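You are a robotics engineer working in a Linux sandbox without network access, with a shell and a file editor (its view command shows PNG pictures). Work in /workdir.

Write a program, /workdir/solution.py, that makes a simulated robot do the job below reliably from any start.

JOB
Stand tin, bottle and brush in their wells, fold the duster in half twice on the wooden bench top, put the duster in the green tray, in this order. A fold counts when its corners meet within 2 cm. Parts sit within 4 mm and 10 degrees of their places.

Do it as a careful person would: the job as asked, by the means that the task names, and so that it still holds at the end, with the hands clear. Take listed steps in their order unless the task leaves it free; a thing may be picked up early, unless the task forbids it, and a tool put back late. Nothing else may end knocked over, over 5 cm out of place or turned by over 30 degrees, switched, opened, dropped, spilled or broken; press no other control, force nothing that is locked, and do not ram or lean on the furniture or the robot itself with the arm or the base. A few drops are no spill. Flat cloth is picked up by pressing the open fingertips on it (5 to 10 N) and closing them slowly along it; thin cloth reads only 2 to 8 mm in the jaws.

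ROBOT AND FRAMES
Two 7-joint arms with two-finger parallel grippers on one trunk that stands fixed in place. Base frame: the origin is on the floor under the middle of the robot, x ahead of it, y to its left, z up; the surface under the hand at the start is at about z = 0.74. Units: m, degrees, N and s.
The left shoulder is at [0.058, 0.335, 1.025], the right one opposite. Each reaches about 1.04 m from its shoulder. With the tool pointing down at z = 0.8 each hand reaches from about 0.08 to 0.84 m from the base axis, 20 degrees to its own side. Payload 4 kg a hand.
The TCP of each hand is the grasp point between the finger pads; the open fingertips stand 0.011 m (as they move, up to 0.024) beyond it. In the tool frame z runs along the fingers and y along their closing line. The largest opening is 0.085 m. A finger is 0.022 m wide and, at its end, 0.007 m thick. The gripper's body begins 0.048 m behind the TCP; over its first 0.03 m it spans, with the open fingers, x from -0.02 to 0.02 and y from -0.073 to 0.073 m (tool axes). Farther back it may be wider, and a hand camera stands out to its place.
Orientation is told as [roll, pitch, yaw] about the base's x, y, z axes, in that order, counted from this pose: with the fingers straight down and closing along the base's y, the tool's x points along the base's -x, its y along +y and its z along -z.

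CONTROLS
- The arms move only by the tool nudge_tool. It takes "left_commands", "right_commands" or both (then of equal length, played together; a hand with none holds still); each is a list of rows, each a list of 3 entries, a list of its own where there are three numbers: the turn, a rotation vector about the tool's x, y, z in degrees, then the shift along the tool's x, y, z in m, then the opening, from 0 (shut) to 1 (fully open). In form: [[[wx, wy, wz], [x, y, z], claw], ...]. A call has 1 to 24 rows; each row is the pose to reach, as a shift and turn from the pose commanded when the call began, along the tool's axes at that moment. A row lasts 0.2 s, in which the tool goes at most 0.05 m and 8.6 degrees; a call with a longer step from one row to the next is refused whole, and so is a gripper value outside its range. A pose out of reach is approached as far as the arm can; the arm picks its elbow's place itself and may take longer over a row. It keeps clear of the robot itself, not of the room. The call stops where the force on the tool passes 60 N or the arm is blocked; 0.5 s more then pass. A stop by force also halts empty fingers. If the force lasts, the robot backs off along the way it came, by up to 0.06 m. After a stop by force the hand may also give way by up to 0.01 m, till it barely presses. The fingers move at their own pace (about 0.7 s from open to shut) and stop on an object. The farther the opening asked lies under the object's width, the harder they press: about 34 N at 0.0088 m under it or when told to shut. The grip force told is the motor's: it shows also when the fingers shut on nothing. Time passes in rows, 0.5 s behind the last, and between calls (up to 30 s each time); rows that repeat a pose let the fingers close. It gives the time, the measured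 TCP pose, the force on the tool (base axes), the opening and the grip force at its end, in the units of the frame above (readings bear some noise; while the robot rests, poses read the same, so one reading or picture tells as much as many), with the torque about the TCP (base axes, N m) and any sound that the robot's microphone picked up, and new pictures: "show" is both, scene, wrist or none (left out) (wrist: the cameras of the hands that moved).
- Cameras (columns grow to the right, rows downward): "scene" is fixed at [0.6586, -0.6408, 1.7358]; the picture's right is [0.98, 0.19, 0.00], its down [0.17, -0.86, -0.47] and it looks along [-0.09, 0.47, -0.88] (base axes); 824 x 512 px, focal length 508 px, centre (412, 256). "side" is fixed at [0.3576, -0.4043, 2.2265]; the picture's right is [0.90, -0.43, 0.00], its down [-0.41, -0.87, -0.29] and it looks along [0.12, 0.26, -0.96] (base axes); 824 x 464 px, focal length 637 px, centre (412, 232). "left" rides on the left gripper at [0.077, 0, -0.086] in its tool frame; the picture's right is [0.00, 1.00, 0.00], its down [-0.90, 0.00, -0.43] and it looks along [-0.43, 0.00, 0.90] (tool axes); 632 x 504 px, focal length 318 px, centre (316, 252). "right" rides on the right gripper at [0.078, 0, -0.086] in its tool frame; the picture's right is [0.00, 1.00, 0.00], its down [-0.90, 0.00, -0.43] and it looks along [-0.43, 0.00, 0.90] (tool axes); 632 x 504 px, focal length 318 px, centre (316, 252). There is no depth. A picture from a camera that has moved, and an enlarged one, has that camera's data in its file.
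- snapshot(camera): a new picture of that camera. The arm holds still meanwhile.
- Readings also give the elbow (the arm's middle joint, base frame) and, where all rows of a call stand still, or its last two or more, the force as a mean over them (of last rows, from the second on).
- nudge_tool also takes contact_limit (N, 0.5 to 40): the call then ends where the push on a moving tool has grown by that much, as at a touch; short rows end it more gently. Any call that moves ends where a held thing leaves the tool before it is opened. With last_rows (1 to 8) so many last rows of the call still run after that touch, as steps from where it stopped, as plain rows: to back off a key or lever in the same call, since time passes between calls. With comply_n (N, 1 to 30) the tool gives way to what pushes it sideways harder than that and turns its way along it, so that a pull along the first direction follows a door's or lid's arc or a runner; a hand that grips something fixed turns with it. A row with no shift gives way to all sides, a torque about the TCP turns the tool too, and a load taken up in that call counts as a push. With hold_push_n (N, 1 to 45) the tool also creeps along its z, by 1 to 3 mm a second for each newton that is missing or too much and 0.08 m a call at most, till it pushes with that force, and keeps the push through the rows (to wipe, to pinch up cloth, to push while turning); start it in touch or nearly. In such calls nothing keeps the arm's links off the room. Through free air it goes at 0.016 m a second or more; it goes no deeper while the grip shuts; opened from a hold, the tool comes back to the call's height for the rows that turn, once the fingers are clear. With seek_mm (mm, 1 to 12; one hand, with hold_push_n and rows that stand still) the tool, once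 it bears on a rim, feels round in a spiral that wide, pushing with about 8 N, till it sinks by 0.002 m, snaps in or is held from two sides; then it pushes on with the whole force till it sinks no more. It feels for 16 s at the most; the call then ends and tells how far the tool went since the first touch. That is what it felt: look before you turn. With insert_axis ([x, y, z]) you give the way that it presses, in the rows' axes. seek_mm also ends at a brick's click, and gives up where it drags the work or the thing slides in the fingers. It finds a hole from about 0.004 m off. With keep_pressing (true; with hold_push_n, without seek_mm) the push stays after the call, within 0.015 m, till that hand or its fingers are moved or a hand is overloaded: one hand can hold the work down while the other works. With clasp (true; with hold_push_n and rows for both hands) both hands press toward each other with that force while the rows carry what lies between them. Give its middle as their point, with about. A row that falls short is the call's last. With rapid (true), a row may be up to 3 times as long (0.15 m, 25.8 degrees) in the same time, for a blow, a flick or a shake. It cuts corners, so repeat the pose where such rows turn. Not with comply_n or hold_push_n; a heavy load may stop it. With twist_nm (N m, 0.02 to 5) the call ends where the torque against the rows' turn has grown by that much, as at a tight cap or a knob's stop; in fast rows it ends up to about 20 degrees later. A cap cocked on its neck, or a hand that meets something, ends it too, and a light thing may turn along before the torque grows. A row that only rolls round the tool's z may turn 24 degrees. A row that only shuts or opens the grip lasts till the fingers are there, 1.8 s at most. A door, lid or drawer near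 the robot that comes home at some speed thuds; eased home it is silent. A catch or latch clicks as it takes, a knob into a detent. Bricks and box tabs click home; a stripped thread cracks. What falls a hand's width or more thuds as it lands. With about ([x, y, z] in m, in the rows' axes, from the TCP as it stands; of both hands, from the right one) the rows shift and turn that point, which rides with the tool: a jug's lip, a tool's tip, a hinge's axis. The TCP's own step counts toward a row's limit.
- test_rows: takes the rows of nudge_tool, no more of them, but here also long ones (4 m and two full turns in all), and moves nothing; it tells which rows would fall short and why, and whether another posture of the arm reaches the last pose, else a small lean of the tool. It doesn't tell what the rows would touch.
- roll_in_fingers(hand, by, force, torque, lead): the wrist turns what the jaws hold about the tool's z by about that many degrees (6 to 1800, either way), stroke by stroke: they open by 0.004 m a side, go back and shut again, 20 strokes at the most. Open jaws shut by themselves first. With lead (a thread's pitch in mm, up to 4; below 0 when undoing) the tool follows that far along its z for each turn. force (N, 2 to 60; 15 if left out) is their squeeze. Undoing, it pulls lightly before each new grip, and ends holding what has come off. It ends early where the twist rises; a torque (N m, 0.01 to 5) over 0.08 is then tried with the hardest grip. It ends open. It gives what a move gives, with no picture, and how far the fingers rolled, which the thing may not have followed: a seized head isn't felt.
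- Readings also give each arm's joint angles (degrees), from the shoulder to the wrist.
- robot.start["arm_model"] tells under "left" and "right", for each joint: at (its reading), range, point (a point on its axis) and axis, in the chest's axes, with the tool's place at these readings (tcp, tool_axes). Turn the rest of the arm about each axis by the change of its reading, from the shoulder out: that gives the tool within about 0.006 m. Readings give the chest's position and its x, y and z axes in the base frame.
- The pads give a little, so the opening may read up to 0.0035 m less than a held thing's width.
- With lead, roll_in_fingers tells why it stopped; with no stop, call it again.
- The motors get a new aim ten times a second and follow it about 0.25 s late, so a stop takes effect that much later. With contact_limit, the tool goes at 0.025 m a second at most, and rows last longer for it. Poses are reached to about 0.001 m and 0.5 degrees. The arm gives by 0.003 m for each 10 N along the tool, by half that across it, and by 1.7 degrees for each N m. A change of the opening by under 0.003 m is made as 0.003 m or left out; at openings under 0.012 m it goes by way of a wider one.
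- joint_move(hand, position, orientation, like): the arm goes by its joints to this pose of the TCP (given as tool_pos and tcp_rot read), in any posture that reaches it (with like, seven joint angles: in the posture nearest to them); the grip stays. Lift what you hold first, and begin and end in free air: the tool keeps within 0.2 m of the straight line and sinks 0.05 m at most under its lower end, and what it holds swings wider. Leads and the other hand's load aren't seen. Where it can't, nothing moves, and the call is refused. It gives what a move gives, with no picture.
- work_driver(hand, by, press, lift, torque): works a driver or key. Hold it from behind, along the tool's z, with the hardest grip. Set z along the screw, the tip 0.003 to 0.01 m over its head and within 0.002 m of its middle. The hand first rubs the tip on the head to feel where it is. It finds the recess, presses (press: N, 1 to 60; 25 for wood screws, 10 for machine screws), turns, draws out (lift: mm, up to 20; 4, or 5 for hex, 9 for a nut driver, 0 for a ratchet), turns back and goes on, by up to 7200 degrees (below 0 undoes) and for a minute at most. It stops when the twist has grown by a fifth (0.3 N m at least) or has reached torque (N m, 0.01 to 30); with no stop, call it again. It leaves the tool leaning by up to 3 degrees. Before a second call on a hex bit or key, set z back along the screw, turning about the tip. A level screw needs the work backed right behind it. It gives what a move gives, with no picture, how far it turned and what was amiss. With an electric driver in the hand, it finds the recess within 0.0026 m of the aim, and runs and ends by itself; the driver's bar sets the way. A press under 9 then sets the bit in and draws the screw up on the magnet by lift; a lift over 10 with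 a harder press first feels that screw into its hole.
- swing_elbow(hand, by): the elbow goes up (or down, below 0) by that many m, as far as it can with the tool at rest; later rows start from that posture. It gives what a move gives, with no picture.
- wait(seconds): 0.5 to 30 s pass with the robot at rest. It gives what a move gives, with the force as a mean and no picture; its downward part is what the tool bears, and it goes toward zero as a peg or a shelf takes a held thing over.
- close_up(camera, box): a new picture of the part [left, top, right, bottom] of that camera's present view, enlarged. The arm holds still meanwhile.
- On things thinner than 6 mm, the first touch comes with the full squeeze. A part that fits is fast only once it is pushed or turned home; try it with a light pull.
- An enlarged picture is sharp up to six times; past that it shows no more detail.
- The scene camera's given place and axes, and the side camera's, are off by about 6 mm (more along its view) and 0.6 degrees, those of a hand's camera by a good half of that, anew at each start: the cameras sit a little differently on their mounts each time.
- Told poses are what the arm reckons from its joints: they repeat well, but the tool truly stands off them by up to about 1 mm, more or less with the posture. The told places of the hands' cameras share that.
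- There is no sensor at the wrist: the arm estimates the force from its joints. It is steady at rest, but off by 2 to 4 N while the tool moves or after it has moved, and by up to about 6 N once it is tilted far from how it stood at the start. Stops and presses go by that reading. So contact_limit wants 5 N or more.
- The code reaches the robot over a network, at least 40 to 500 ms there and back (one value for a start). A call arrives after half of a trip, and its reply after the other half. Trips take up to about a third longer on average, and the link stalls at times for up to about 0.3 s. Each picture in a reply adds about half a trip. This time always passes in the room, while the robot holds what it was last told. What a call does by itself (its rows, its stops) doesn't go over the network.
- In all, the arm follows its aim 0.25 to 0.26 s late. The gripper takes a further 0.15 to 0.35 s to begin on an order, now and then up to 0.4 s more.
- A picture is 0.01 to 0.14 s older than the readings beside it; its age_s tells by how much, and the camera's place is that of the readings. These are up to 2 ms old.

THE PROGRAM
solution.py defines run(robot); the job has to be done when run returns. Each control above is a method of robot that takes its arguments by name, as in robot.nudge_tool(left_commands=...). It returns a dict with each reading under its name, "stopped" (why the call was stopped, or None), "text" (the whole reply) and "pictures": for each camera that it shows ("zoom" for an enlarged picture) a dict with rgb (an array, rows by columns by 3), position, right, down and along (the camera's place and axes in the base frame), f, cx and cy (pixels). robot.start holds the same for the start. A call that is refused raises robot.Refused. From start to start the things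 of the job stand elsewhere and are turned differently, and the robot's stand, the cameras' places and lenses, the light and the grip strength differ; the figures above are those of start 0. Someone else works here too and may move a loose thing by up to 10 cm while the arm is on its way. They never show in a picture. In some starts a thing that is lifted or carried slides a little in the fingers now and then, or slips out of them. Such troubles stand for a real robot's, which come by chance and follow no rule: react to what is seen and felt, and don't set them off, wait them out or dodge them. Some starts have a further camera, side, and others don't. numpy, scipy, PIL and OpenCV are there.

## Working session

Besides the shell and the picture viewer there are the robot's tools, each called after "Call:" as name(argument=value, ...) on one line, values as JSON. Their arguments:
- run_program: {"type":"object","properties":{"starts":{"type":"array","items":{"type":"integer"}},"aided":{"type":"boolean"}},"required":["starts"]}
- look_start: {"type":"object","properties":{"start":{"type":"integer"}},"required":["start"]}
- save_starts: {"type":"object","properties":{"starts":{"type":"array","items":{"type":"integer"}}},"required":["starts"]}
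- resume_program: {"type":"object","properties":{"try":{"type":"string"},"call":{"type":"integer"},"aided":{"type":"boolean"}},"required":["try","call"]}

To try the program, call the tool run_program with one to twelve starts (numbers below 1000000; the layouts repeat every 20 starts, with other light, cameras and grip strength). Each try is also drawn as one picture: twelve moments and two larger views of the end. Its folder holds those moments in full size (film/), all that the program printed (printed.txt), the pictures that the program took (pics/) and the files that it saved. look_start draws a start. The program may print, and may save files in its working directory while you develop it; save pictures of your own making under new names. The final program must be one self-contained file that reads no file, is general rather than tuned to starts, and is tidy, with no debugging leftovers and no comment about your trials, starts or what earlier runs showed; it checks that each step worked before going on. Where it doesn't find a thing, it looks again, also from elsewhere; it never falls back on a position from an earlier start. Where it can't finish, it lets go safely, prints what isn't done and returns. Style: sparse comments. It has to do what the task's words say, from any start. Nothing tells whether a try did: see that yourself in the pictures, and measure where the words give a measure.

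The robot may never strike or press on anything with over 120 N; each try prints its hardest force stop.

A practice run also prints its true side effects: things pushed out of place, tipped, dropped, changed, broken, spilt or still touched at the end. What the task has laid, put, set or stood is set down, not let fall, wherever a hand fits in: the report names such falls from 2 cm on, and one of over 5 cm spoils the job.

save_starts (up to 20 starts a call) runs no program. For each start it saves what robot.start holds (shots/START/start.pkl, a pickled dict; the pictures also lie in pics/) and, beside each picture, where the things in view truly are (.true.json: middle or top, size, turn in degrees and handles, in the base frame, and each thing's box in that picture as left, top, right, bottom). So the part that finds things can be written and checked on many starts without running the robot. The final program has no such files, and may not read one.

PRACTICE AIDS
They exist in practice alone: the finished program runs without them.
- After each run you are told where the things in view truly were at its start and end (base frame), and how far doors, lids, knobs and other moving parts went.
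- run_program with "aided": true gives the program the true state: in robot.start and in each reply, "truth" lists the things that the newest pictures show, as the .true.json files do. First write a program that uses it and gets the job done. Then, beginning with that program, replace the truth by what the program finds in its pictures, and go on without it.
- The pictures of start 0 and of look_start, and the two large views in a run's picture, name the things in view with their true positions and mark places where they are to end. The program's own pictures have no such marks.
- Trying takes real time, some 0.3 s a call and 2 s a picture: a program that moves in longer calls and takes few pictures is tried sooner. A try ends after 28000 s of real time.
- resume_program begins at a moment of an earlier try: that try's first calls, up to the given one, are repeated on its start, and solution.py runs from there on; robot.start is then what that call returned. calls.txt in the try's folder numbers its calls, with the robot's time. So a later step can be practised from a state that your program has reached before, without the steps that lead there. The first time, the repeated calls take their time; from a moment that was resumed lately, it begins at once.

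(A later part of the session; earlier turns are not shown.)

```bash
cd /workdir; cat dev/v.py dev/f.py
```

```text
class View:
    """A picture with its camera's true place and its pixels sorted by colour."""

    def __init__(self, picture, mount=np.zeros(6), gains=1.0):
        axes = np.array([picture[k] for k in ('right', 'down', 'along')]).T
        self.place = picture['position'] + axes @ mount[:3]
        self.axes = axes @ spin(mount[3:])
        self.focal = picture['f']
        self.centre = np.array([picture['cx'], picture['cy']]) - 0.5
        self.raw, self.gains, self.numbered = picture['rgb'], gains, {}

    @cached_property
    def rgb(self):
        return cv2.GaussianBlur(self.raw.astype(np.float32), (0, 0), 0.7) * np.float32(self.gains)

    @cached_property
    def colours(self):
        hue, sat, value = cv2.split(cv2.cvtColor(self.rgb, cv2.COLOR_RGB2HSV))
        lit = value > 40
        green = (value > 20) & (hue > 70) & (hue < 170) & (sat > 0.2)
        grey = (sat < 0.38) & ~green
        return {'red': lit & (abs(wrap(hue)) < 15) & (sat > 0.45),
                'orange': lit & (hue > 16) & (hue < np.where(sat > 0.68, 33, 28.5)) & (sat > 0.6),
                'wood': lit & (hue > 27) & (hue < 38) & (sat > 0.39) & (sat < 0.62),
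                'yellow': lit & (hue > 37.5) & (hue < 64) & (sat > 0.57),
                'blue': lit & (hue > 185) & (hue < 250) & (sat > 0.15),
                'glare': (value > 150) & (grey | (abs(wrap(hue)) < 24)),
                'dark': grey & (value < 125), 'green': green, 'grey': grey}

    def patches(self, colour):
        """Numbered patches of a colour, lettering filled in, but for those that the picture's edge cuts."""
        if colour not in self.numbered:
            numbers, _ = label(binary_fill_holes(binary_opening(self.colours[colour], np.ones((2, 2)))))
            cut = np.r_[numbers[0], numbers[-1], numbers[:, 0], numbers[:, -1]]
            self.numbered[colour] = numbers * ~np.isin(numbers, cut)
        return self.numbered[colour]

    def has(self, colour, pixels):
        return sample(np.float32(self.colours[colour]), pixels) > 0.5

    def project(self, points):
        local = (np.asarray(points) - self.place) @ self.axes
        return local[..., :2] / np.maximum(local[..., 2:], 1e-3) * self.focal + self.centre

    def onto(self, pixels, z):
        flat = (np.asarray(pixels) - self.centre) / self.focal
        rays = flat @ self.axes[:, :2].T + self.axes[:, 2]
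        return self.place + rays * (z - self.place[2]) / np.minimum(rays[..., 2:], -1e-3)

    def covers(self, pixels):
        return ((pixels > 2) & (pixels < np.array(self.raw.shape[1::-1]) - 3)).all(-1)

    def contrast(self, edges, offsets):
        """Colour change across projected edge pieces, at offsets along their normals."""
        along = edges[:, 1] - edges[:, 0]
        normals = along[:, ::-1] * [1, -1] / (np.linalg.norm(along, axis=1, keepdims=True) + 1e-9)
        spots = edges.mean(1)[:, None] + normals[:, None] * offsets[:, None]
        step = sample(self.rgb, spots + normals[:, None] * 0.7) - sample(self.rgb, spots - normals[:, None] * 0.7)
        return np.linalg.norm(step, axis=2) * self.covers(spots), normals


def sample(image, pixels):
    pixels = np.float32(pixels)
    return cv2.remap(image, pixels[..., 0], pixels[..., 1], cv2.INTER_LINEAR)


def pieces(start, end, count):
    points = np.linspace(start, end, count + 1)
    return np.stack([points[:-1], points[1:]], 1)


def ring(radius, z, count=24):
    angles = np.linspace(0, 2 * np.pi, count + 1)
    return np.stack([radius * np.cos(angles), radius * np.sin(angles), np.full(count + 1, z)], 1)


def fit_edges(view, edges, guess, spread, spans):
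    """Move a model's projected edges onto those of the picture; also gives which pieces found theirs."""
    found = guess
    for span in spans:
        offsets = np.arange(-span, span + 0.1, 0.25)
        now = edges(found)
        strength, normals = view.contrast(now, offsets)
        peak = (strength * np.exp(-(offsets / span) ** 2 / 2)).argmax(1)
        top = strength[np.arange(len(peak)), peak]
        near = np.maximum(strength - 0.7 * top[:, None], 0) * (abs(offsets - offsets[peak][:, None]) < 1.6)
        target = now.mean(1) + normals * ((near @ offsets) / (near.sum(1) + 1e-9))[:, None]
        weight = np.clip(top / 12 - 0.3, 0, 1)

        def misses(params):
            return np.r_[((edges(params).mean(1) - target) * normals).sum(1) * weight, 0.2 * (params - guess) / spread]

        result = least_squares(misses, found, loss='cauchy', f_scale=span / 5, x_scale=spread)
        found = result.x
    return found, (weight > 0.3) & (abs(result.fun[:len(weight)]) < 0.8 * weight)


def pad_edges(width):
    one = np.concatenate([pieces([9.6, 7.7, 6], [9.7, 7.7, -23], 12), pieces([9.6, 2.5, 6], [9.9, 2.3, -23], 10),
                          pieces([9.6, 7.2, 9.15], [9.6, 3, 9.15], 6), pieces([9.8, 7.2, -25.85], [9.8, 3, -25.85], 6),
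                          pieces([-12.5, 0.9, -25], [-12.3, 0.8, 4], 14), pieces([6, 0.8, 12.1], [-6, 0.8, 12.1], 8)])
    one = one / 1000 + [0, width / 2, 0]
    return np.concatenate([one, one * [1, -1, 1]])


def camera_mount(picture, pose, width):
    """How far a hand's camera sits off its told place, from where it sees the open finger pads."""
    pads = pose.p + pad_edges(width) @ pose.axes.T
    told = View(picture)

    def score(shift):
        strength, _ = told.contrast(told.project(pads - told.axes @ shift), np.array([-1.5, 0, 1.5]))
        return np.sqrt(strength.max(1)).sum()

    steps = np.arange(-6, 7) * 0.0015
    shift = max(product(steps, steps, steps * 2), key=score)
    mount, _ = fit_edges(told, lambda m: View(picture, m).project(pads), np.r_[shift, 0, 0, 0],
                         np.repeat([0.004, 0.15], 3), (4, 3, 2, 2))
    return mount


def white_balance(view):
    """Channel gains that give the wood its standard colour."""
    grid = np.stack(np.meshgrid(np.arange(0.39, 0.68, 0.005), np.arange(-0.33, 0.28, 0.005), BENCH), -1)[:, :, 0]
    colours = sample(view.rgb, view.project(grid)).reshape(-1, 3)
    red, green, blue = colours.T
    wood = (red > 70) & (red > green) & (green > 1.15 * blue) & (blue > 0.3 * red)
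    return np.array([200, 155, 100]) / np.median(colours[wood], 0) if wood.sum() > 100 else 1.0


def best_rectangle(votes, size, z, yaws):
    """Centre and yaw of the level rectangle that holds most votes; votes are pairs of a view and an image."""
    cell = 0.004
    span = np.arange(-160, 161) * cell
    flat = np.stack(np.meshgrid(span, span, 0), -1)[:, :, 0]
    best = (-np.inf,)
    for yaw in yaws:
        grid = flat @ spin(Z * yaw).T + [0.53, -0.03, z]
        plan = sum(sample(np.float32(image), view.project(grid)) for view, image in votes)
        total = cv2.boxFilter(plan, -1, tuple(int(s / cell / 2) * 2 + 1 for s in size), normalize=False,
                              borderType=cv2.BORDER_CONSTANT)
        if total.max() > best[0]:
            best = total.max(), grid.reshape(-1, 3)[total.argmax()], yaw
    return best[1:]


def find_bench(views):
    votes = [(v, v.colours['wood'] - 0.5 * (v.colours['grey'] & (v.rgb[..., 1] > 110))) for v in views]
    centre, _ = best_rectangle(votes, TOP_SIZE, BENCH, [0])
    return centre[:2] - TOP_SIZE / 2, centre[:2] + TOP_SIZE / 2


class Tray:
    HALF = np.array([0.1425, 0.1005])
    FLOOR, DECK, RIM = 0.004, 0.02, 0.0247

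    def __init__(self, x, y, yaw):
        self.origin, self.yaw, self.axes = np.array([x, y, BENCH]), yaw, spin(Z * yaw)

    def point(self, local):
        return self.origin + np.asarray(local) @ self.axes.T

    def local(self, points):
        return (np.asarray(points) - self.origin) @ self.axes

    def well(self, item):
        return self.point([0.1019, item.well, self.FLOOR])

    @property
    def middle(self):
        return self.point([-0.04, 0, self.FLOOR])

    def outline(self, eye, margin=0.0):
        """The four sides as seen from eye, in the tray's axes."""
        sides = []
        for axis, side in product((0, 1), (1, -1)):
            ends = np.zeros((2, 3))
            ends[:, axis] = side * (self.HALF[axis] + margin)
            ends[:, 1 - axis] = np.array([1, -1]) * (self.HALF[1 - axis] - 0.008)
            ends[:, 2] = 0 if side * self.local(eye)[axis] > self.HALF[axis] else self.RIM
            sides.append(pieces(*ends, 28))
        return np.array(sides)

    def deck_edges(self, empty):
        rims = [ring(item.radius + 0.001, self.DECK) + [0.1019, item.well, 0] for item in empty]
        parts = [np.stack([rim[:-1], rim[1:]], 1) for rim in rims]
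        return np.concatenate(parts + [pieces([0.0621, -0.09, self.DECK], [0.0621, 0.09, self.DECK], 16)])

    def shows_in(self, view):
        """Whether the green in a picture ends at this outline, on two sides that meet at least."""
        inside, outside = (view.project(self.point(self.outline(view.place, d).mean(2))) for d in (-0.005, 0.005))
        right = (view.has('green', inside) & ~view.has('green', outside) & ~view.has('dark', outside)).sum(1)
        wrong = (view.has('wood', inside) | view.has('green', outside)).sum(1)
        return min(right[:2].max(), right[2:].max()) > 2 and (wrong < 2.5 + 0.2 * right).all()


def fit_tray(view, guess, empty, spans):
    """The tray moved onto the picture's edges, and the share of the deck's edges that were found."""
    deck = guess.deck_edges(empty)
    model = np.concatenate([deck, *guess.outline(view.place)])
    found, hits = fit_edges(view, lambda p: view.project(Tray(*p).point(model)), np.r_[guess.origin[:2], guess.yaw],
                            np.array([0.01, 0.01, 3]), spans)
    tray = Tray(*found)
    seen = view.has('green', view.project(tray.point(deck.mean(1)))[None])[0]
    return tray, (hits[:len(deck)] & seen).sum() / max(seen.sum(), 12)


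def find_tray(view, empty, guess=None):
    if guess is not None:
        tray, _ = fit_tray(view, guess, empty, (7, 4, 2, 2))
        if tray.shows_in(view):
            return tray
    votes = [(view, 1.0 * view.colours['green'] - view.colours['wood'])]
    centre, yaw = best_rectangle(votes, Tray.HALF * 2 + 0.004, BENCH + 0.018, range(0, 180, 3))
    fits = [fit_tray(view, Tray(*centre[:2], yaw + turn), empty, (9, 6, 4, 2, 2)) for turn in (0, 180)]
    tray, quality = max(fits, key=lambda fit: fit[1])
    return tray if quality > 0.6 and tray.shows_in(view) else None


class Shape:
    """A round body known by one colour; its slices are radius and height in mm, twice, and a colour."""

    def __init__(self, colour, slices):
        self.colour = colour
        self.rings = np.array([np.r_[ring(r0, z0), ring(r1, z1)] for r0, z0, r1, z1, _ in slices]) / 1000
        self.marks = [{colour: 1, 'grey': 2, None: 3}[s[4]] for s in slices]
        self.radius, self.height = self.rings[..., 0].max(), self.rings[..., 2].max()
        self.mark_height = np.mean([r[:, 2] for r, mark in zip(self.rings, self.marks) if mark == 1][-1])

    def outline(self, view, foot, axis, sunk):
        side = unit(np.cross(axis, X if axis[2] > 0.5 else Z))
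        return view.project(np.maximum(self.rings, [-1, -1, sunk]) @ [side, np.cross(axis, side), axis] + foot)

    def fit(self, view, placing, guess, steps, sunk=0.0):
        """Move the drawn body onto its colours in the picture; placing turns parameters into foot and axis."""
        pixels = self.outline(view, *placing(guess), sunk).reshape(-1, 2)
        if not view.covers(pixels.mean(0)):
            return (0, *placing(guess))
        margin = 0.02 * view.focal / np.linalg.norm(placing(guess)[0] - view.place)
        corner = pixels.min(0) - margin
        size = np.minimum(np.ptp(pixels, axis=0) + 2 * margin, 600)
        zoom = 220 / size.max()
        grid = np.stack(np.meshgrid(*(np.arange(int(s * zoom) + 1) / zoom for s in size)), -1) + corner
        own = sample(np.float32(view.patches(self.colour) > 0), grid)
        grey = sample(np.float32(view.colours['grey']), grid)
        lit = np.maximum(own, 0.8 * sample(np.float32(view.colours['glare']), grid)) if self.colour == 'red' else own
        total = own.sum()

        def mismatch(params):
            foot, axis = placing(guess + params * steps)
            slices = np.int32(((self.outline(view, foot, axis, sunk) - corner) * zoom).clip(-1e4, 1e4) * 16)
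            order = 1 if (view.place - foot) @ axis > self.height / 2 else -1
            image = np.zeros(own.shape, np.uint8)
            for points, mark in zip(slices[::order], self.marks[::order]):
                cv2.fillConvexPoly(image, cv2.convexHull(points), mark, shift=4)
            mine, pale = image == 1, image == 2
            shared = own[mine].sum()
            overlap = min(lit[mine].sum(), 5 * shared) / (mine.sum() + total - shared + 1)
            overlap *= ((slices > 0) & (slices < size * zoom * 16)).all(-1).mean()
            return 1 - overlap * (0.6 + 0.4 * (grey[pale].mean() if pale.any() else 1))

        count = len(guess)
        best = minimize(mismatch, np.zeros(count), method='Nelder-Mead', options={
            'initial_simplex': np.r_[np.zeros((1, count)), np.eye(count)], 'xatol': 0.03, 'fatol': 0.002})
        foot, axis = placing(guess + best.x * steps)
        return (1 - best.fun) * (view.covers(self.outline(view, foot, axis, sunk)).mean() > 0.97), foot, axis

    def fit_standing(self, view, foot, sunk=0.0):
        return self.fit(view, lambda p: (at(p, foot[2]), Z), foot[:2], 0.003, sunk)

    def fit_lying(self, view, spot, turn):
        def placing(p):
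            return at(p, spot[2]) - heading(p[2]) * self.mark_height, heading(p[2])

        return self.fit(view, placing, np.r_[spot[:2], turn], np.array([0.003, 0.003, 20]))


class Item(Shape):
    """A thing for a well. tip is how high the fingertips grip it, crown what it looks like from right above."""

    def __init__(self, name, colour, slices, well, tip, crown=None):
        super().__init__(colour, slices)
        self.name, self.well, self.tip, self.crown = name, well, tip, crown
        self.foot, self.axis = None, Z

    def distance(self, points):
        along = (points - self.foot) @ self.axis
        across = np.linalg.norm(points - self.foot - along[:, None] * self.axis, axis=1)
        beside = across[:, None] - self.rings[..., 0].max(1)
        beyond = np.maximum(along[:, None] - self.rings[..., 2].max(1), -along[:, None])
        return np.hypot(np.maximum(beside, 0), np.maximum(beyond, 0)).min(1)

    @property
    def upright(self):
        return self.axis[2] > 0.9

    def confirm(self, view, foot, sunk=0.0):
        return max((shape.fit_standing(view, foot, sunk) for shape in (self, self.crown) if shape), key=lambda f: f[0])

    def find(self, view, ground, may_lie):
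        """The best match in a picture, standing or lying: its score, foot and axis. ground gives heights."""
        numbers = view.patches(self.colour)
        areas = np.bincount(numbers.ravel())
        fits = [self.confirm(view, self.foot) if self.foot is not None and self.upright else (0, None, Z)]
        for number in 1 + np.argsort(-areas[1:])[:4]:
            if areas[number] < 15 or max(fit[0] for fit in fits) > 0.72:
                break
            pixel = np.argwhere(numbers == number).mean(0)[::-1]
            spot = view.onto(pixel, BENCH + self.mark_height)
            z = ground(spot) or ground(view.onto(pixel, BENCH + self.radius))
            if z is None:
                continue
            fits.append(self.fit_standing(view, at(view.onto(pixel, z + self.mark_height), z)))
            if may_lie and fits[-1][0] < 0.72:
                fits += [self.fit_lying(view, view.onto(pixel, z + self.radius), turn) for turn in range(0, 360, 45)]
        fits = [fit for fit in fits if not fit[0] or ground(fit[1] + fit[2] * self.height / 2)]
        return max(fits, key=lambda fit: fit[0] + 0.08 * fit[2][2], default=(0, None, Z))


def job_items():
    tin = [(24.5, 0, 24.5, 28, 'red'), (25, 28, 25, 36, None), (25, 36, 24.5, 36.7, 'grey'), (22.8, 37, 22.8, 37, 'red')]
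    bottle = [(17, 0, 17, 58, 'grey'), (17, 58, 8, 69, 'grey'), (3, 83, 1.5, 98, 'yellow'), (9, 72, 9, 82, 'yellow')]
    brush = [(11, 0, 11, 30, 'orange'), (11, 30, 8.7, 51, 'orange'), (10, 51, 10, 65, None), (10, 65, 10.2, 86, 'grey')]
    return [Item('tin', 'red', tin, -0.0618, 0.020), Item('bottle', 'yellow', bottle, 0.0102, 0.033),
            Item('brush', 'orange', brush, 0.0702, 0.023, Shape('dark', [(10, 65, 10.2, 86, 'dark')]))]


class Cloth:
    """The duster's outline on a level surface: its four corners, anticlockwise from the near left one."""

    def __init__(self, outline, z, whole):
        (x, y), size, turn = cv2.minAreaRect(np.float32(outline[:, :2]))
        self.yaw = wrap(turn, 90)
        self.size = np.array(size if abs(wrap(turn - self.yaw, 180)) < 45 else size[::-1])
        self.centre, self.axes = np.array([x, y, z]), spin(Z * self.yaw)
        local = (outline - self.centre) @ self.axes
        self.corners = outline[[(local[:, :2] @ way).argmax() for way in ((-1, 1), (-1, -1), (1, -1), (1, 1))]]
        self.fill = cv2.contourArea(np.float32(outline[:, :2])) / self.size.prod()
        self.outline, self.whole = outline, whole

    def side(self, index):
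        return self.corners[index % 4], self.corners[(index + 1) % 4]

    def edge(self, start, way):
        """Where a line from start meets the outline."""
        offsets = self.outline - start
        close = (abs(offsets @ np.cross(way, Z)) < 0.025) & (offsets @ way > 0)
        return start + way * np.median(offsets[close] @ way)

    def still_lies(self, view):
        """Whether a picture shows blue just inside this outline and none just outside it."""
        outward = self.outline - self.centre
        outward /= np.linalg.norm(outward, axis=1, keepdims=True)
        inside, outside = (view.project(self.outline + outward * d)[None] for d in (-0.008, 0.008))
        wrong = view.has('wood', inside) | view.has('blue', outside)
        return wrong.sum() < 0.25 * (view.has('blue', inside) & view.has('wood', outside)).sum()


def find_cloth(view, ground, z):
    """The duster; it is whole where neither the picture's edge nor the fingers cut it."""
    rows, columns = np.indices(view.raw.shape[:2])
    blue = view.colours['blue'] & ground(view.onto(np.stack([columns, rows], -1), z))
    contours, _ = cv2.findContours(np.uint8(binary_opening(blue, np.ones((3, 3)))), cv2.RETR_EXTERNAL,
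                                   cv2.CHAIN_APPROX_NONE)
    pixels = max(contours, key=cv2.contourArea)[:, 0] if contours else []
    if len(pixels) < 100 or cv2.contourArea(pixels) < 1000:
        return None
    return Cloth(view.onto(pixels, z), z, view.covers(pixels).all() and pixels[:, 1].max() < view.centre[1] + 0.11 * view.focal)
```

```bash
cd /workdir; cat dev/j.py; cat t19.py; cat dev/res.py
```

```text
class Trouble(Exception):
    pass


def reach(gap):
    """How far the fingertips stand beyond the TCP at this opening."""
    return np.sqrt(0.0573 ** 2 - (gap / 2 - 0.005) ** 2) - 0.0328


def hand_spheres(pose):
    half, tip = pose.gap / 2, reach(pose.gap)
    side = [[x, half + 0.004, tip - z, 0.005] for x in (-0.007, 0.007) for z in (0.004, 0.016, 0.028)]
    side += [[0, half + 0.014, tip - 0.042, 0.016], [0, 0.044 + half / 4, -0.06, 0.02], [0.085, 0.018, -0.105, 0.028]]
    body = [[0, 0, -0.074, 0.026], [0.05, 0, -0.14, 0.035], [-0.055, 0, -0.115, 0.026]]
    body += [[0, 0, -z, 0.048] for z in (0.12, 0.17, 0.23, 0.3)]
    spheres = np.r_[side, np.array(side) * [1, -1, 1, 1], body]
    return pose.p + spheres[:, :3] @ pose.axes.T, spheres[:, 3]


def within_reach(hand, pose):
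    arm = pose.p - 0.309 * pose.axes[:, 2] - [0.058, 0.335 * SIGN[hand], 1.025]
    return (0.28 < np.linalg.norm(arm) < 0.718 and pose.lean @ unit(arm) > -16
            and abs(pose.yaw - bearing(arm) - 180 * SIGN[hand]) < 135)


def easy_yaw(hand, p, yaw, period=360):
    """The turn, equal to yaw but for whole periods, that lies nearest the middle of the wrist's range."""
    middle = azimuth(hand, p) + 180 * SIGN[hand]
    return middle + wrap(yaw - middle, period)


class Workplace(Arms):
    """The arms with their cameras and what these have seen."""

    def __init__(self, robot):
        super().__init__(robot)
        self.items, self.seated, self.tray, self.cloth = job_items(), [], None, None
        self.mount, self.gains = {}, {}

    def begin(self):
        views = []
        for hand in HANDS:
            picture = self.state['pictures'][hand]
            self.mount[hand] = camera_mount(picture, self.pose(hand), self.width(hand))
            self.gains[hand] = white_balance(View(picture, self.mount[hand]))
            views.append(View(picture, self.mount[hand], self.gains[hand]))
        self.low, self.high = find_bench(views)
        for hand in HANDS:
            if self.state[hand + '_joint angles'][1] < 0:
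                self.unwind(hand)
        self.move_both({h: self.lookout(h, self.station(0.24 * SIGN[h])) for h in HANDS})
        views += [self.look(hand) for hand in HANDS]
        self.low, self.high = find_bench(views)
        for view in views:
            self.spot_tray(view)
            self.spot_items(view)
        cloths = [find_cloth(view, self.on_top, BENCH) for view in views]
        self.cloth = max(filter(None, cloths), key=lambda cloth: cloth.size.prod() * cloth.fill, default=None)

    def unwind(self, hand):
        """Bring an arm into its usual posture, high over the top."""
        print('unwind', hand, self.state[hand + '_joint angles'])
        now = self.pose(hand)
        if now.p[2] < 0.98:
            self.move(hand, now.but(p=at(now.p, 1.0)))
        self.call('joint_move', hand=hand, position=[0.36, 0.3 * SIGN[hand], 1.1], orientation=[0, 0, 180],
                  like=[0, 5, 0, 100, 0, 75, 0])

    def station(self, y):
        return np.array([self.high[0] - 0.21, (self.low[1] + self.high[1]) / 2 + y, BENCH])

    def lookout(self, hand, spot, height=0.35):
        return Pose(at(spot - X * 0.055, BENCH + height), 180 * SIGN[hand], X * 10)

    def look(self, hand):
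        return View(self.snap(hand), self.mount[hand], self.gains[hand])

    def search(self, near, found):
        """Look from over a spot, then from other places, till found accepts a picture."""
        spots = [] if near is None else [near, near + [-0.06, 0.06, 0], near - [0.03, 0.08, 0]]
        spots += [self.station(y) - X * back for back in (0, 0.12) for y in (0.26, 0, -0.26)]
        views = (self.overlook(spot, 0.4 if index else 0.35) for index, spot in enumerate(spots))
        return any(view and found(view) for view in views)

    def overlook(self, spot, height):
        spot = at([min(spot[0], self.high[0] - 0.15), spot[1]], BENCH)
        for hand in sorted(HANDS, key=lambda h: np.linalg.norm(self.pose(h).p - spot) + 0.2 * self.is_parked(h)):
            pose = self.lookout(hand, spot, height)
            if within_reach(hand, pose):
                self.go(hand, pose)
                return self.look(hand)
        return None

    def on_top(self, points, margin=0.0):
        return ((points[..., :2] > self.low + margin) & (points[..., :2] < self.high - margin)).all(-1)

    def on_tray(self, points, margin=0.0):
        return (abs(self.tray.local(points)[..., :2]) < Tray.HALF + margin).all(-1)

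    def ground(self, p):
        """The height of what a thing would stand on there; None off the wooden top."""
        if self.tray and self.on_tray(p):
            return BENCH + (Tray.DECK if self.tray.local(p)[0] > 0.062 else Tray.FLOOR)
        return BENCH if self.on_top(p, -0.01) else None

    def spot_tray(self, view):
        tray = find_tray(view, [item for item in self.items if item not in self.seated], self.tray)
        self.tray = tray or self.tray
        for item in self.seated:
            item.foot = self.tray.well(item)
        return tray is not None

    def spot_items(self, view, sought=None):
        """Note where the loose items are; tells whether the sought one is among them."""
        seen = []
        for item in self.items:
            if item not in self.seated:
                score, foot, axis = item.find(view, self.ground, item is sought)
                if score > (0.62 if item is sought else 0.68):
                    item.foot, item.axis = foot, axis
                    seen.append(item)
        return sought in seen

    def clearance(self, centres, radii, skip=None):
        """The least distance of these spheres from the wall, the things on the top and those beside it."""
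        beside = np.maximum(centres[:, 1] - self.high[1], self.low[1] - centres[:, 1])
        gaps = [self.high[0] - centres[:, 0]]
        for start, height in ((0.03, 0.03), (0.1, 0.125)):
            gaps.append(np.hypot(np.maximum(start - beside, 0), np.maximum(centres[:, 2] - BENCH - height, 0)))
        gaps += [item.distance(centres) for item in self.items if item is not skip and item.foot is not None]
        return (np.min(gaps, 0) - radii).min()

    def room(self, hand, poses, skip=None):
        """The hand's least clearance in these poses; far below zero where the arm can't take them."""
        if not all(within_reach(hand, pose) for pose in poses):
            return -1
        return min(self.clearance(*hand_spheres(pose), skip) for pose in poses)

    def parked(self, hand):
        return Pose([0.33, 0.55 * SIGN[hand], 1.0], 200 * SIGN[hand])

    def is_parked(self, hand):
        return np.linalg.norm(self.pose(hand).p - self.parked(hand).p) < 0.05

    def way(self, hand, pose):
        """Rows that take the empty hand to a pose over the things on the top."""
        now = self.pose(hand)
        if np.linalg.norm(now.p - pose.p) < 0.03 and abs(now.yaw - pose.yaw) < 10:
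            return self.trace(now, [pose])
        return self.trace(now, [p.but(p=at(p.p, max(p.p[2], SAFE))) for p in (now, pose)] + [pose])

    def go(self, hand, pose):
        """Move one empty hand, with the other one out of its way."""
        other = HANDS[hand == 'left']
        for again in (False, True):
            for h in (other, hand):
                twisted = self.state[h + '_joint angles'][5] < 0 and np.linalg.norm(self.pose(h).lean) < 20
                if twisted or again and h == hand:
                    self.unwind(h)
            tracks = {hand: self.way(hand, pose)}
            if not self.is_parked(other):
                tracks[other] = self.way(other, self.parked(other))
                wait = max(len(tracks[other]) - len(tracks[hand]) + 3, 3)
                tracks[hand] = [self.pose(hand)] * wait + tracks[hand]
            self.play(tracks)
            if self.is_at(hand, pose):
                return True
        return False


class Grip:
    """How a hand holds an item: its lean toward its camera's side and the item's foot in the tool's axes."""

    def __init__(self, hand, item, tilt, offset):
        self.hand, self.item, self.tilt, self.offset = hand, item, tilt, offset

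    @classmethod
    def standing(cls, hand, item, tilt):
        sin, cos = np.sin(np.radians(tilt)), np.cos(np.radians(tilt))
        bite = min(item.height / 6, 0.012)
        up = item.tip + 0.011 * sin + bite * cos
        return cls(hand, item, tilt, np.array([-up * sin, 0, up * cos + reach(2 * item.radius) - bite]))

    @classmethod
    def lying(cls, hand, item, tilt):
        sin, cos = np.sin(np.radians(tilt)), np.cos(np.radians(tilt))
        along, under = item.height * 0.42, min(item.radius - 0.003 - 0.011 * sin, 0.008)
        return cls(hand, item, tilt, np.array([along * cos + under * sin, 0,
                                               along * sin - under * cos + reach(2 * item.radius)]))

    def pose(self, foot, yaw, spare=-0.005):
        pose = Pose(foot, yaw, -heading(yaw) * self.tilt, 2 * (self.item.radius + spare))
        return pose.moved(-pose.axes @ self.offset)

    def way_in(self, foot, yaw, spare):
        return [self.pose(foot, yaw, spare).backed(back) for back in (0, 0.035, 0.07, HOVER)]


class Stowing(Workplace):
    """Standing the tin, the bottle and the brush in their wells."""

    def best_yaw(self, grip, foot, spare, wanted=None):
        yaws = azimuth(grip.hand, foot) + SIGN[grip.hand] * np.arange(50, 311, 10)
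        wanted = yaws.mean() if wanted is None else wanted
        return max((min(self.room(grip.hand, grip.way_in(foot, yaw, spare), grip.item), 0.018)
                    - 2e-5 * abs(yaw - wanted), yaw) for yaw in yaws)

    def free_spots(self, item, near):
        """Level places, nearest first, where an item can be set down."""
        grid = np.stack(np.meshgrid(np.arange(0.3, 0.8, 0.04), np.arange(-0.5, 0.5, 0.04), BENCH), -1).reshape(-1, 3)
        spots = [p for p in grid[self.on_top(grid, 0.06) & ~self.on_tray(grid, 0.06)] if not self.cloth
                 or (abs((p - self.cloth.centre) @ self.cloth.axes)[:2] > self.cloth.size / 2 + 0.03).any()]
        spots += [self.tray.point([x, y, Tray.FLOOR]) for x in (-0.08, -0.02) for y in (-0.04, 0.04)]
        spots = [p for p in spots if self.clearance(p[None] + Z * 0.02, 0.06, item) > 0]
        return sorted(spots, key=lambda p: np.linalg.norm(p - near))

    def take(self, grip, yaw):
        """Come up to an item by stages, checking that it is still where it was seen, and grip it."""
        hand, item = grip.hand, grip.item

        def pose():
            turn = yaw if item.upright else yaw + wrap(bearing(item.axis) - yaw)
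            return grip.pose(item.foot, turn, 0.01)

        for move, back in ((self.go, HOVER), (self.move, 0.045)):
            move(hand, pose().backed(back))
            foot, axis = item.foot, item.axis
            if not self.spot_items(self.look(hand), item):
                item.foot = None
            if item.foot is None or np.linalg.norm(item.foot - foot) > 0.01 or item.axis @ axis < 0.95:
                self.move(hand, self.pose(hand).backed(HOVER - back))
                return False
        self.move(hand, pose().backed(0.03), pose(), step=0.015)
        self.play({hand: [pose().but(gap=2 * item.radius + g / 1000) for g in (12, 6, 1, -4, -10, -10, -10)]})
        self.note('gripped', item, hand)
        if self.holds(grip):
            return True
        self.let_go(grip)
        return False

    def holds(self, grip):
        return abs(self.width(grip.hand) - 2 * grip.item.radius + 0.0005) < 0.004

    def let_go(self, grip):
        pose = self.pose(grip.hand).but(gap=2 * grip.item.radius + 0.01)
        self.play({grip.hand: [pose.but(gap=pose.gap - 0.006), pose, pose]})
        self.move(grip.hand, pose.backed(0.03), step=0.015)
        self.move(grip.hand, pose.backed(HOVER))

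    def carry(self, grip, goal, goal_yaw):
        """Take an item to just over goal, no higher than the things in between require."""
        hand, item, now = grip.hand, grip.item, self.pose(grip.hand)
        foot = now.p + now.axes @ grip.offset
        count = int(max(np.linalg.norm(goal - foot) / 0.03, abs(goal_yaw - now.yaw) / 7)) + 2
        share = np.linspace(0, 1, count)
        base = BENCH + (0 if item.upright else item.radius)

        def route(moved, turned):
            return [(at(foot + (goal - foot) * m, base), now.yaw + (goal_yaw - now.yaw) * t) for m, t in zip(moved, turned)]

        steps = max((route(share, share), route(np.minimum(share * 1.5, 1), np.maximum(share * 1.5 - 0.5, 0))),
                    key=lambda r: sum(within_reach(hand, grip.pose(p + Z * 0.04, yaw)) for p, yaw in r))

        def clear(index, lift):
            p, yaw = steps[index]
            axis = Z if item.upright else heading(yaw)
            body = p + Z * lift + axis * np.linspace(item.radius * 0.7, item.height, 4)[:, None]
            spheres = hand_spheres(grip.pose(p + Z * lift, yaw, 0))
            room = min(self.clearance(*spheres, item), self.clearance(body, item.radius, item))
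            return room > (0.012 if 1 < index < count - 2 else 0.004)

        needed = [next((lift for lift in (0.04, 0.06, 0.08, 0.1) if clear(i, lift)), 0.12) for i in range(count)]
        poses = [grip.pose(p + Z * max(needed[max(i - 1, 0):i + 2]), yaw) for i, (p, yaw) in enumerate(steps)]
        return not self.move(hand, *poses, grip.pose(at(goal, base + 0.04), goal_yaw), step=0.035) and self.holds(grip)

    def lower(self, grip, goal, yaw):
        """Go down on goal till the item touches; gives how far over goal it then is."""
        self.move(grip.hand, grip.pose(goal + Z * 0.03, yaw), step=0.02)
        self.move(grip.hand, grip.pose(goal - Z * 0.003, yaw), step=0.005, contact_limit=6)
        self.note('touch', grip.item, grip.hand)
        return self.pose(grip.hand).p[2] - grip.pose(goal, yaw).p[2]

    def set_down(self, grip, spots):
        """Put the held item on the first of these spots that has room for the hand."""
        for spot in spots:
            goal = spot + Z * (0 if grip.item.upright else grip.item.radius)
            merit, yaw = self.best_yaw(grip, goal, 0.005, self.pose(grip.hand).yaw)
            if merit > 0.008:
                if self.carry(grip, goal, yaw):
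                    self.lower(grip, goal, yaw)
                return

    def insert(self, grip):
        hand, item = grip.hand, grip.item
        for _ in range(3):
            well = self.tray.well(item)
            merit, yaw = self.best_yaw(grip, well, 0.005, self.pose(hand).yaw)
            if merit < -0.003 or not self.carry(grip, well, yaw):
                return False
            if not self.spot_tray(self.look(hand)):
                self.move(hand, self.pose(hand).moved(Z * 0.1))
                if not self.spot_tray(self.look(hand)):
                    return False
            elif np.linalg.norm(self.tray.well(item) - well) < 0.008:
                return self.seat(grip, self.tray.well(item), yaw)
        return False

    def seat(self, grip, well, yaw):
        hand, home = grip.hand, grip.pose(well, yaw)
        if self.lower(grip, well, yaw) > 0.003 and self.holds(grip):
            self.move(hand, home.moved(-Z * 0.003), step=0.004, contact_limit=6)
            self.note('again', grip.item, hand)
        if self.pose(hand).p[2] > home.p[2] + 0.011 and self.holds(grip):
            self.play({hand: [self.pose(hand)] * 3}, hold_push_n=9, seek_mm=5, insert_axis=(-Z @ home.axes).tolist())
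            self.note('seek', grip.item, hand)
        return self.pose(hand).p[2] < home.p[2] + 0.013

    def sits(self, item, view):
        well = self.tray.well(item)
        score, foot, _ = item.confirm(view, well, Tray.DECK - Tray.FLOOR)
        print('sits', round(score, 2), (foot - well) * 1000)
        return score > 0.55 and np.linalg.norm(foot - well) < 0.004

    def locate(self, item, view):
        """Whether a picture shows the item, be it in its well or elsewhere."""
        if self.spot_tray(view) and self.sits(item, view):
            item.foot, item.axis = self.tray.well(item), Z
            self.seated.append(item)
        return item in self.seated or self.spot_items(view, item)

    def move_standing(self, item):
        """Take a standing item to its well, or into the tray first where no one grip serves both ends."""
        options = []
        for hand, tilt in product(HANDS, (0, 12, 22, 30, 37, 44)):
            grip = Grip.standing(hand, item, tilt)
            take, yaw = self.best_yaw(grip, item.foot, 0.01)
            cost = 1.5e-4 * tilt + 0.003 * (hand == 'left')
            if take > -0.005:
                put, _ = self.best_yaw(grip, self.tray.well(item), 0.005, yaw)
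                options.append((min(take, put) - cost, True, grip, yaw))
                if not self.on_tray(item.foot):
                    put, _ = self.best_yaw(grip, self.tray.middle, 0.005, yaw)
                    options.append((min(take, put) - cost - 0.011, False, grip, yaw))
        if not options:
            raise Trouble(f'no hand gets at the {item.name}')
        merit, direct, grip, yaw = max(options, key=lambda option: option[0])
        print(item.name, grip.hand, grip.tilt, round(yaw), round(merit, 4), direct)
        if not self.take(grip, yaw):
            return
        if not (direct and self.insert(grip)) and self.holds(grip):
            self.set_down(grip, [self.tray.middle] + self.free_spots(item, self.tray.middle))
        self.finish_move(grip)

    def finish_move(self, grip):
        item = grip.item
        self.let_go(grip)
        item.foot = None
        self.locate(item, self.look(grip.hand))
        self.note('let go', item, grip.hand)

    def move_lying(self, item):
        """Stand a lying item up, or first turn it where the hand can't come from its top end."""
        options = []
        for hand, tilt in product(HANDS, (50, 0)):
            grip = Grip.lying(hand, item, tilt)
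            yaw = easy_yaw(hand, item.foot, bearing(item.axis))
            room = self.room(hand, grip.way_in(item.foot, yaw, 0.01), item)
            options.append((min(room, 0.012) + 1.8e-4 * tilt - 1e-5 * abs(yaw - easy_yaw(hand, item.foot, 0, 1)), grip, yaw))
        merit, grip, yaw = max(options, key=lambda option: option[0])
        print(item.name, 'lying', grip.hand, grip.tilt, round(yaw), round(merit, 4))
        if merit < -0.005:
            raise Trouble(f'no hand gets at the fallen {item.name}')
        if not self.take(grip, yaw):
            return
        hand, spots = grip.hand, self.free_spots(item, item.foot)
        if grip.tilt:
            grip = Grip(hand, item, grip.tilt - 90, grip.offset)
            high = self.pose(hand).moved(Z * 0.07)
            item.axis = Z
            if not self.move(hand, high, high.but(lean=grip.pose(item.foot, high.yaw).lean), step=0.03):
                self.set_down(grip, spots)
        else:
            for spot in [item.foot - Z * item.radius] + spots:
                goal, yaw = spot + Z * item.radius, azimuth(hand, spot) + 180 * SIGN[hand]
                if self.room(hand, Grip.lying(hand, item, 50).way_in(goal, yaw, 0.01) + [grip.pose(goal, yaw)], item) > 0.02:
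                    if self.carry(grip, goal, yaw):
                        self.lower(grip, goal, yaw)
                    break
        self.finish_move(grip)

    def stand(self, item):
        near = None
        for _ in range(12):
            if not self.tray and not self.search(self.station(-0.26), self.spot_tray):
                raise Trouble('the tray is nowhere to be seen')
            if item.foot is None and not self.search(near, lambda view: self.locate(item, view)):
                raise Trouble(f'the {item.name} is nowhere to be seen')
            if item in self.seated:
                return
            (self.move_standing if item.upright else self.move_lying)(item)
            near = min((self.pose(hand) for hand in HANDS), key=lambda pose: pose.p[2]).backed(-HOVER).p
        raise Trouble(f'the {item.name} does not stand in its well')
from ld import *
import numpy as np
g=use('m.py','v.py','f.py','j.py','c.py'); globals().update(g)
np.set_printoptions(precision=1,suppress=True,linewidth=200)
for s in range(20):
    T=things(s); a=Folding(R(s)); b=np.array(T['wooden bench top']['top'][:2]); a.low,a.high=b-TOP_SIZE/2,b+TOP_SIZE/2
    t=T['green tray']; a.tray=Tray(*t['centre'][:2],t['yaw']); a.P=dict(tilt=35,high=0.045)
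    for it in a.items: it.foot=a.tray.well(it)
    span=Span([0.5,0,0.9],0,0.066,(180,-180),(0,25)); t0=time.time()
    print(s,t['yaw'],end=' ')
    try:
        way=a.packet_way(span); e=way[-1]
        sc=Span(e.p,e.turn,0,(0,-180),tilt=40,gap=0.04).raised(0.006)
        print('     at',e.p*1000,'scoop room',round(a.room('right',[sc['right'],sc.moved(-sc.ahead*0.028)['right'],sc.moved(Z*0.03-sc.ahead*0.035)['right'],sc.moved(Z*0.08-sc.ahead*0.04)['right']]),4),end=' ')
        a.tray_way(sc.but(gap=0))
    except Exception as x: print('ERR',x)
    if time.time()-t0>2: print('slow',time.time()-t0)

def resumed(robot, calibrate=False):
    a=Folding(robot); a.low,a.high=np.array([0.562,-0.025])-TOP_SIZE/2,np.array([0.562,-0.025])+TOP_SIZE/2
    n=int(re.search(r'start(\d+)', os.getcwd()).group(1))
    a.tray=Tray(0.517,-0.289,8) if n%20==19 else Tray(0.578,-0.259,-11)
    for it in a.items: it.foot=a.tray.well(it); a.seated.append(it)
    for h in HANDS:
        a.mount[h]=np.zeros(6); a.gains[h]=1.0
        if calibrate:
            pic=a.snap(h); a.mount[h]=camera_mount(pic,a.pose(h),a.width(h)); a.gains[h]=white_balance(View(pic,a.mount[h]))
    return a
def runno(): return int(re.search(r'(\d+)_start', os.getcwd()).group(1))
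def held_span(a):
    L,R=(a.pose(h).backed(-reach(0)).p for h in HANDS)
    return Span((L+R)/2,bearing(L-R),np.linalg.norm(L-R)/2,(180,-180),(0,25))
```

View /workdir/start0/pics/000_scene.png

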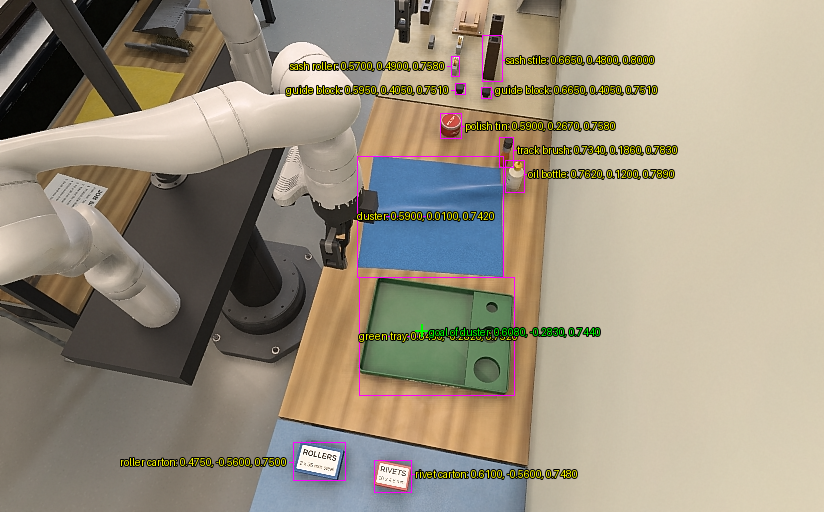

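```bash
cd /workdir; ls runs | cut -d_ -f1 | uniq -c | tr '\n' ' '; echo; ls -lt dev | awk '{print $8,$9}' | tr '\n' ' '; echo; grep -n -i "push" dev/e*.py dev/r[123].py dev/c_old.py dev/c_corner.py dev/c_tent0.py | cut -c1-220 | head -50; nproc
```

```text
      1 002       1 003       4 004       6 005       6 006       3 007       1 008       1 009       1 010       1 011       6 012       6 013       6 014       6 015       6 016       6 018       4 019       8 020       1 021       1 022       1 023       1 024      12 025       6 026       6 027       6 028       6 029       6 030       6 031       1 032       1 033       1 034       6 035       6 036 
  23:05 r5.py 23:05 c.py 22:55 d.py 22:27 x1.py 22:18 res.py 22:00 j.py 22:00 c_tent3.py 21:44 c_tent2.py 21:26 c_tent1.py 21:12 f.py 21:12 c_tent0.py 20:48 c_corner.py 12:32 r4.py 12:32 m.py 12:30 v.py 12:27 c_old.py 12:05 r3.py 11:28 r2.py 11:18 r1.py 10:40 e13.py 10:40 x.py 10:29 e12.py 10:20 e11.py 09:59 e10.py 09:49 e9.py 09:43 e8.py 09:40 base.py 09:34 e7.py 09:30 e6.py 09:26 e5.py 09:22 e4.py 09:17 e3.py 09:13 e2.py 09:11 e1.py 
dev/e10.py:13:    a.move(h,P); pinch(a,{h:P},push=10); dus(a,'pinch')
dev/e11.py:22:    a.move(h,*[P.moved(-Z*0.003*i) for i in (1,2,3)],hold_push_n=7)
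dev/e11.py:24:    a.play({h:[p.but(gap=w*max(0,1-i/n)).moved(inward*w/2*min(1,i/n)) for i in range(1,n+4)]},hold_push_n=7)
dev/e2.py:11:    r=b.go('right', *[(None,None,g) for g in np.linspace(0.5,0.5,5)], hold_push_n=7); b.show('right'); print(r['text'][-300:])
dev/e2.py:12:    r=b.go('right', *[(None,None,g) for g in list(np.linspace(0.5,0,12))+[0,0]], hold_push_n=7); b.show('right'); print(r['text'][-300:])
dev/e3.py:16:    b.play({h:b.path(h,[(P[h]+Z*0.025,None,None,4)]) for h in H}, hold_push_n=7)
dev/e3.py:22:    b.play({h:closing(h) for h in H}, hold_push_n=7)
dev/e4.py:16:    b.play({h:b.path(h,[(P[h]+Z*0.025,None,None,4)]) for h in H}, hold_push_n=7)
dev/e4.py:21:    b.play({h:closing(h) for h in H}, hold_push_n=7)
dev/e5.py:17:    b.play({h:b.path(h,[(P[h]+Z*0.025,None,None,4)]) for h in H}, hold_push_n=7)
dev/e5.py:21:    b.play({h:closing(h) for h in H}, hold_push_n=7)
dev/e8.py:14:    test('open edge hard',C[1]+side*0.27-d*0.014,side,0.044,keep=0,push=25)
dev/e8.py:16:    test('middle hard',C[1]-d*0.10+side*0.22,side,0.044,keep=0,push=25)
dev/e9.py:9:    wd=epinch(b,h,(C[2]+C[3])/2+d*0.012+side*w/2,side,w,keep=0,push=10); p,_=b.pose(h); dus(b,f'seed {wd}')
dev/e9.py:16:    wd=epinch(b,h,c+d*0.005+side*w/2,side,w,keep=0,push=10); p,_=b.pose(h); dus(b,f'pinch {wd}')
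dev/c_old.py:36:    def pinch(self, poses, push):
dev/c_old.py:38:        self.play({h: [p.moved(-Z * 0.0017 * i) for i in (1, 2, 3)] for h, p in poses.items()}, hold_push_n=push)
dev/c_old.py:41:                  hold_push_n=push)
dev/c_corner.py:41:    def pinch(self, poses, push):
dev/c_corner.py:43:        self.play({h: [p.moved(-Z * 0.0017 * i) for i in (1, 2, 3)] for h, p in poses.items()}, hold_push_n=push)
dev/c_corner.py:46:                  hold_push_n=push)
dev/c_corner.py:142:        self.pinch({hand: seed}, self.P['push'])
dev/c_tent0.py:47:    def press(self, span, push, hands=HANDS):
dev/c_tent0.py:48:        self.play({h: [span[h].backed(-0.0017 * i) for i in (1, 2, 3)] for h in hands}, hold_push_n=push)
dev/c_tent0.py:51:    def pinch(self, span, push, hands=HANDS):
dev/c_tent0.py:53:        self.press(span, push, hands)
dev/c_tent0.py:55:                  hold_push_n=push)
dev/c_tent0.py:118:            self.play({'left': [now.moved(far * d) for d in np.linspace(0, P['peel'], 6)[1:]]}, hold_push_n=6)
dev/c_tent0.py:121:            self.pinch(span, P['push'])
dev/c_tent0.py:124:            self.pinch(span.but(gap=0.08), P['push'], ['right'])
dev/c_tent0.py:129:            self.pinch(span, P['push'], ['left'])
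dev/c_tent0.py:135:            self.play({'left': [now.moved(far * d) for d in np.linspace(0, P['peel'], 6)[1:]]}, hold_push_n=6)
dev/c_tent0.py:139:            self.pinch({'left': self.pose('left'), 'right': span['right']} and span.moved(far * (P['peel'] - 0.012) / 2).but(half=span.half - (P['peel'] - 0.012) / 2), P['push'])
dev/c_tent0.py:142:            self.pinch(span, P['push'])
2
```

```bash
cd /workdir; sed -n 95,175p dev/c_corner.py; for n in 026 027; do for d in runs/${n}_start*; do echo == $d; grep -v -e '^  ' -e '^$' -e Traceback $d/log.txt | cut -c1-150 | (head -1; tail -4); done; done
```

```text
        options = []
        swept = np.array([[0, 0, 0], [0.11, 0.115, 0], [0.11, -0.115, 0], [0.2, 0.08, 0], [0.2, -0.08, 0], [0.3, 0, 0]])
        for turn, x, y in product((135, 120, 105, 90), np.arange(0.42, 0.66, 0.03), np.arange(-0.15, 0.2, 0.03)):
            spot = np.array([x, y, BENCH])
            covered = spot + swept @ spin(Z * turn).T
            if self.on_top(covered, 0.01).all() and not self.on_tray(covered, 0.04).any():
                hang = Pose(spot, easy_yaw(hand, spot, turn + 90), heading(turn - 90) * self.P['pitch'], 0)
                laying = Laying(spot, heading(turn - 45), hang.yaw - 45, 40, hang, heading(turn), self.P['track'])
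                room = self.room(hand, laying.poses + [laying.opened(0.04).backed(0.05)])
                options.append((min(room, 0.025) + 2e-4 * turn - 0.05 * np.linalg.norm(spot - near), laying))
        return max(options, key=lambda option: option[0], default=(-1, None))

    def tray_laying(self, hand, skew):
        options = []
        for side, flip, tilt, start, end in product((90, -90, 180), (90, -90), (40, 32, 24, 16, 8), (0.235, 0.21),
                                                    (0.078, 0.068)):
            inward = heading(self.tray.yaw + side)
            yaw = easy_yaw(hand, self.tray.middle, bearing(inward) + flip)
            track = ((start, 0.185, 0.5), (start - 0.03, 0.13, 0.5), (0.043, 0.017, 1), (0.028, 0.009, 1), (0.008, 0.009, 1))
            spot = self.tray.middle - inward * end + heading(yaw) * skew
            laying = Laying(spot, inward, yaw, tilt, Pose(spot, yaw, gap=0), inward, track)
            room = self.room(hand, laying.poses + [laying.opened(0.03).backed(0.05)])
            options.append((min(room, 0.012) + 2e-4 * tilt + 0.2 * (start + end) - 1e-5 * abs(yaw - self.pose(hand).yaw), laying))
            laying.info=(round(room,4),side,flip,tilt,start,end)
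        return max(options, key=lambda option: option[0])

    def lay(self, hand, laying):
        print('lay', hand, laying.tip * 1000, round(bearing(laying.inward)), round(laying.yaw), laying.tilt)
        lost = self.move(hand, laying.poses[0], step=0.025)
        self.dus('hang %s' % lost)
        lost = lost or self.move(hand, *laying.poses[1:], step=0.018)
        self.play({hand: [laying.opened(gap) for gap in (0.008, 0.016, 0.024, 0.03, 0.03)]})
        self.move(hand, laying.opened(0.03).backed(0.04), step=0.012)
        self.dus('laid %s' % lost)

    def fold_again(self, cloth):
        """Pinch the middle of the first fold, lift the duster by it and lay it down doubled again."""
        crease = np.mean(cloth.side(2), 0)
        far = np.cross(unit(cloth.corners[3] - cloth.corners[2]), Z)
        gap = self.P['gap']
        spot = at(crease - far * self.P['inset'], BENCH + reach(gap) + 0.008)
        hand = 'left'
        seed = Pose(spot, easy_yaw(hand, spot, bearing(far) + 180), gap=gap)
        self.go(hand, seed.moved(Z * 0.09))
        if not cloth.still_lies(self.look(hand)):
            return False
        self.move(hand, seed)
        self.pinch({hand: seed}, self.P['push'])
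        _, laying = self.bench_laying(hand, at([0.56, 0.0], BENCH))
        now, lean = self.pose(hand), far * self.P['pitch']
        self.move(hand, now.but(p=at(now.p - far * 0.03, BENCH + 0.1), lean=lean / 2),
                  now.but(p=at(now.p - far * 0.08, BENCH + 0.26), lean=lean), step=0.02)
        self.lay(hand, laying)
        self.spine = laying
        return True

    def scoop(self, hand, cloth):
        """Slide one finger under the spine of the folded duster, grip it and lift it; gives its middle's offset."""
        ends = min((cloth.side(i) for i in range(4)), key=lambda s: (s[0] + s[1]) @ self.spine.inward)
        along = unit(ends[1] - ends[0])
        inward, middle = np.cross(Z, along), np.mean(ends, 0)
        yaw = easy_yaw(hand, middle, bearing(inward) + 90)
        tip = at(middle - along * 0.02 + inward * 0.009, BENCH + 0.006)
        pose = tip_pose(tip, inward, 40, 0.04, yaw)
        self.go(hand, pose.moved(Z * 0.08 - inward * 0.04))
        if not cloth.still_lies(self.look(hand)):
            return None
        self.move(hand, pose.moved(Z * 0.03 - inward * 0.03), pose.moved(-inward * 0.025), step=0.03)
        self.move(hand, pose, step=0.006)
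        rows = [tip_pose(tip, inward, 40, gap, yaw).but(gap=gap - 0.005) for gap in np.linspace(0.04, 0.005, 8)]
        self.play({hand: rows + [tip_pose(tip + Z * 0.001, inward, 40, 0.004, yaw).but(gap=0)] * 4})
        self.dus('scoop')
        self.move(hand, Pose(at(pose.p + inward * 0.09, BENCH + 0.21), yaw, gap=0), step=0.02)
        return 0.02

    def duster(self):
        cloth = self.survey_cloth(self.cloth.centre if self.cloth else None)
        while not self.fold_once(cloth):
            cloth = self.survey_cloth(cloth.centre)
        cloth = self.survey_cloth(self.strip_centre(cloth))
        while not self.fold_again(cloth):
== runs/026_start112
{'shift': 0.0, 'skew': 0, 'in0': 0.009, 'in1': 0.012, 'splay': (25, 0), 'gap': 0.06, 'push': 8, 'stretch': 0.0, 'splay2': (20, 10), 'tilt': 40}
== runs/026_start12
{'shift': 0.0075, 'skew': 0, 'in0': 0.013, 'in1': 0.012, 'splay': (25, 0), 'gap': 0.05, 'push': 8, 'stretch': 0.0, 'splay2': (20, 10), 'tilt': 40}
== runs/026_start32
{'shift': 0.0075, 'skew': 0, 'in0': 0.013, 'in1': 0.012, 'splay': (25, 0), 'gap': 0.07, 'push': 8, 'stretch': 0.0, 'splay2': (20, 10), 'tilt': 40}
== runs/026_start52
{'shift': 0.01, 'skew': 0, 'in0': 0.014, 'in1': 0.012, 'splay': (25, 0), 'gap': 0.05, 'push': 8, 'stretch': 0.0, 'splay2': (20, 10), 'tilt': 40}
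== runs/026_start72
{'shift': 0.005, 'skew': 0, 'in0': 0.011, 'in1': 0.012, 'splay': (25, 0), 'gap': 0.05, 'push': 8, 'stretch': 0.0, 'splay2': (20, 10), 'tilt': 40}
== runs/026_start92
{'shift': 0.0075, 'skew': 0, 'in0': 0.013, 'in1': 0.012, 'splay': (20, 8), 'gap': 0.05, 'push': 8, 'stretch': 0.0, 'splay2': (20, 10), 'tilt': 0}
== runs/027_start119
{'mode': 'tent', 'lift': 0.07, 'pull': 0.0, 'follow': 0.01, 'in0': 0.022, 'gap': 0.07}
== runs/027_start19
{}
== runs/027_start39
{'peel': 0.028, 'in0': 0.018, 'tilt': 0}
== runs/027_start59
{'mode': 'tent', 'in0': 0.022, 'gap': 0.07}
== runs/027_start79
{'mode': 'tent', 'lift': 0.05, 'pull': 0.025, 'follow': 0.02, 'in0': 0.022, 'gap': 0.07, 'tilt': 0}
== runs/027_start99
{'mode': 'rock', 'peel': 0.018}
```

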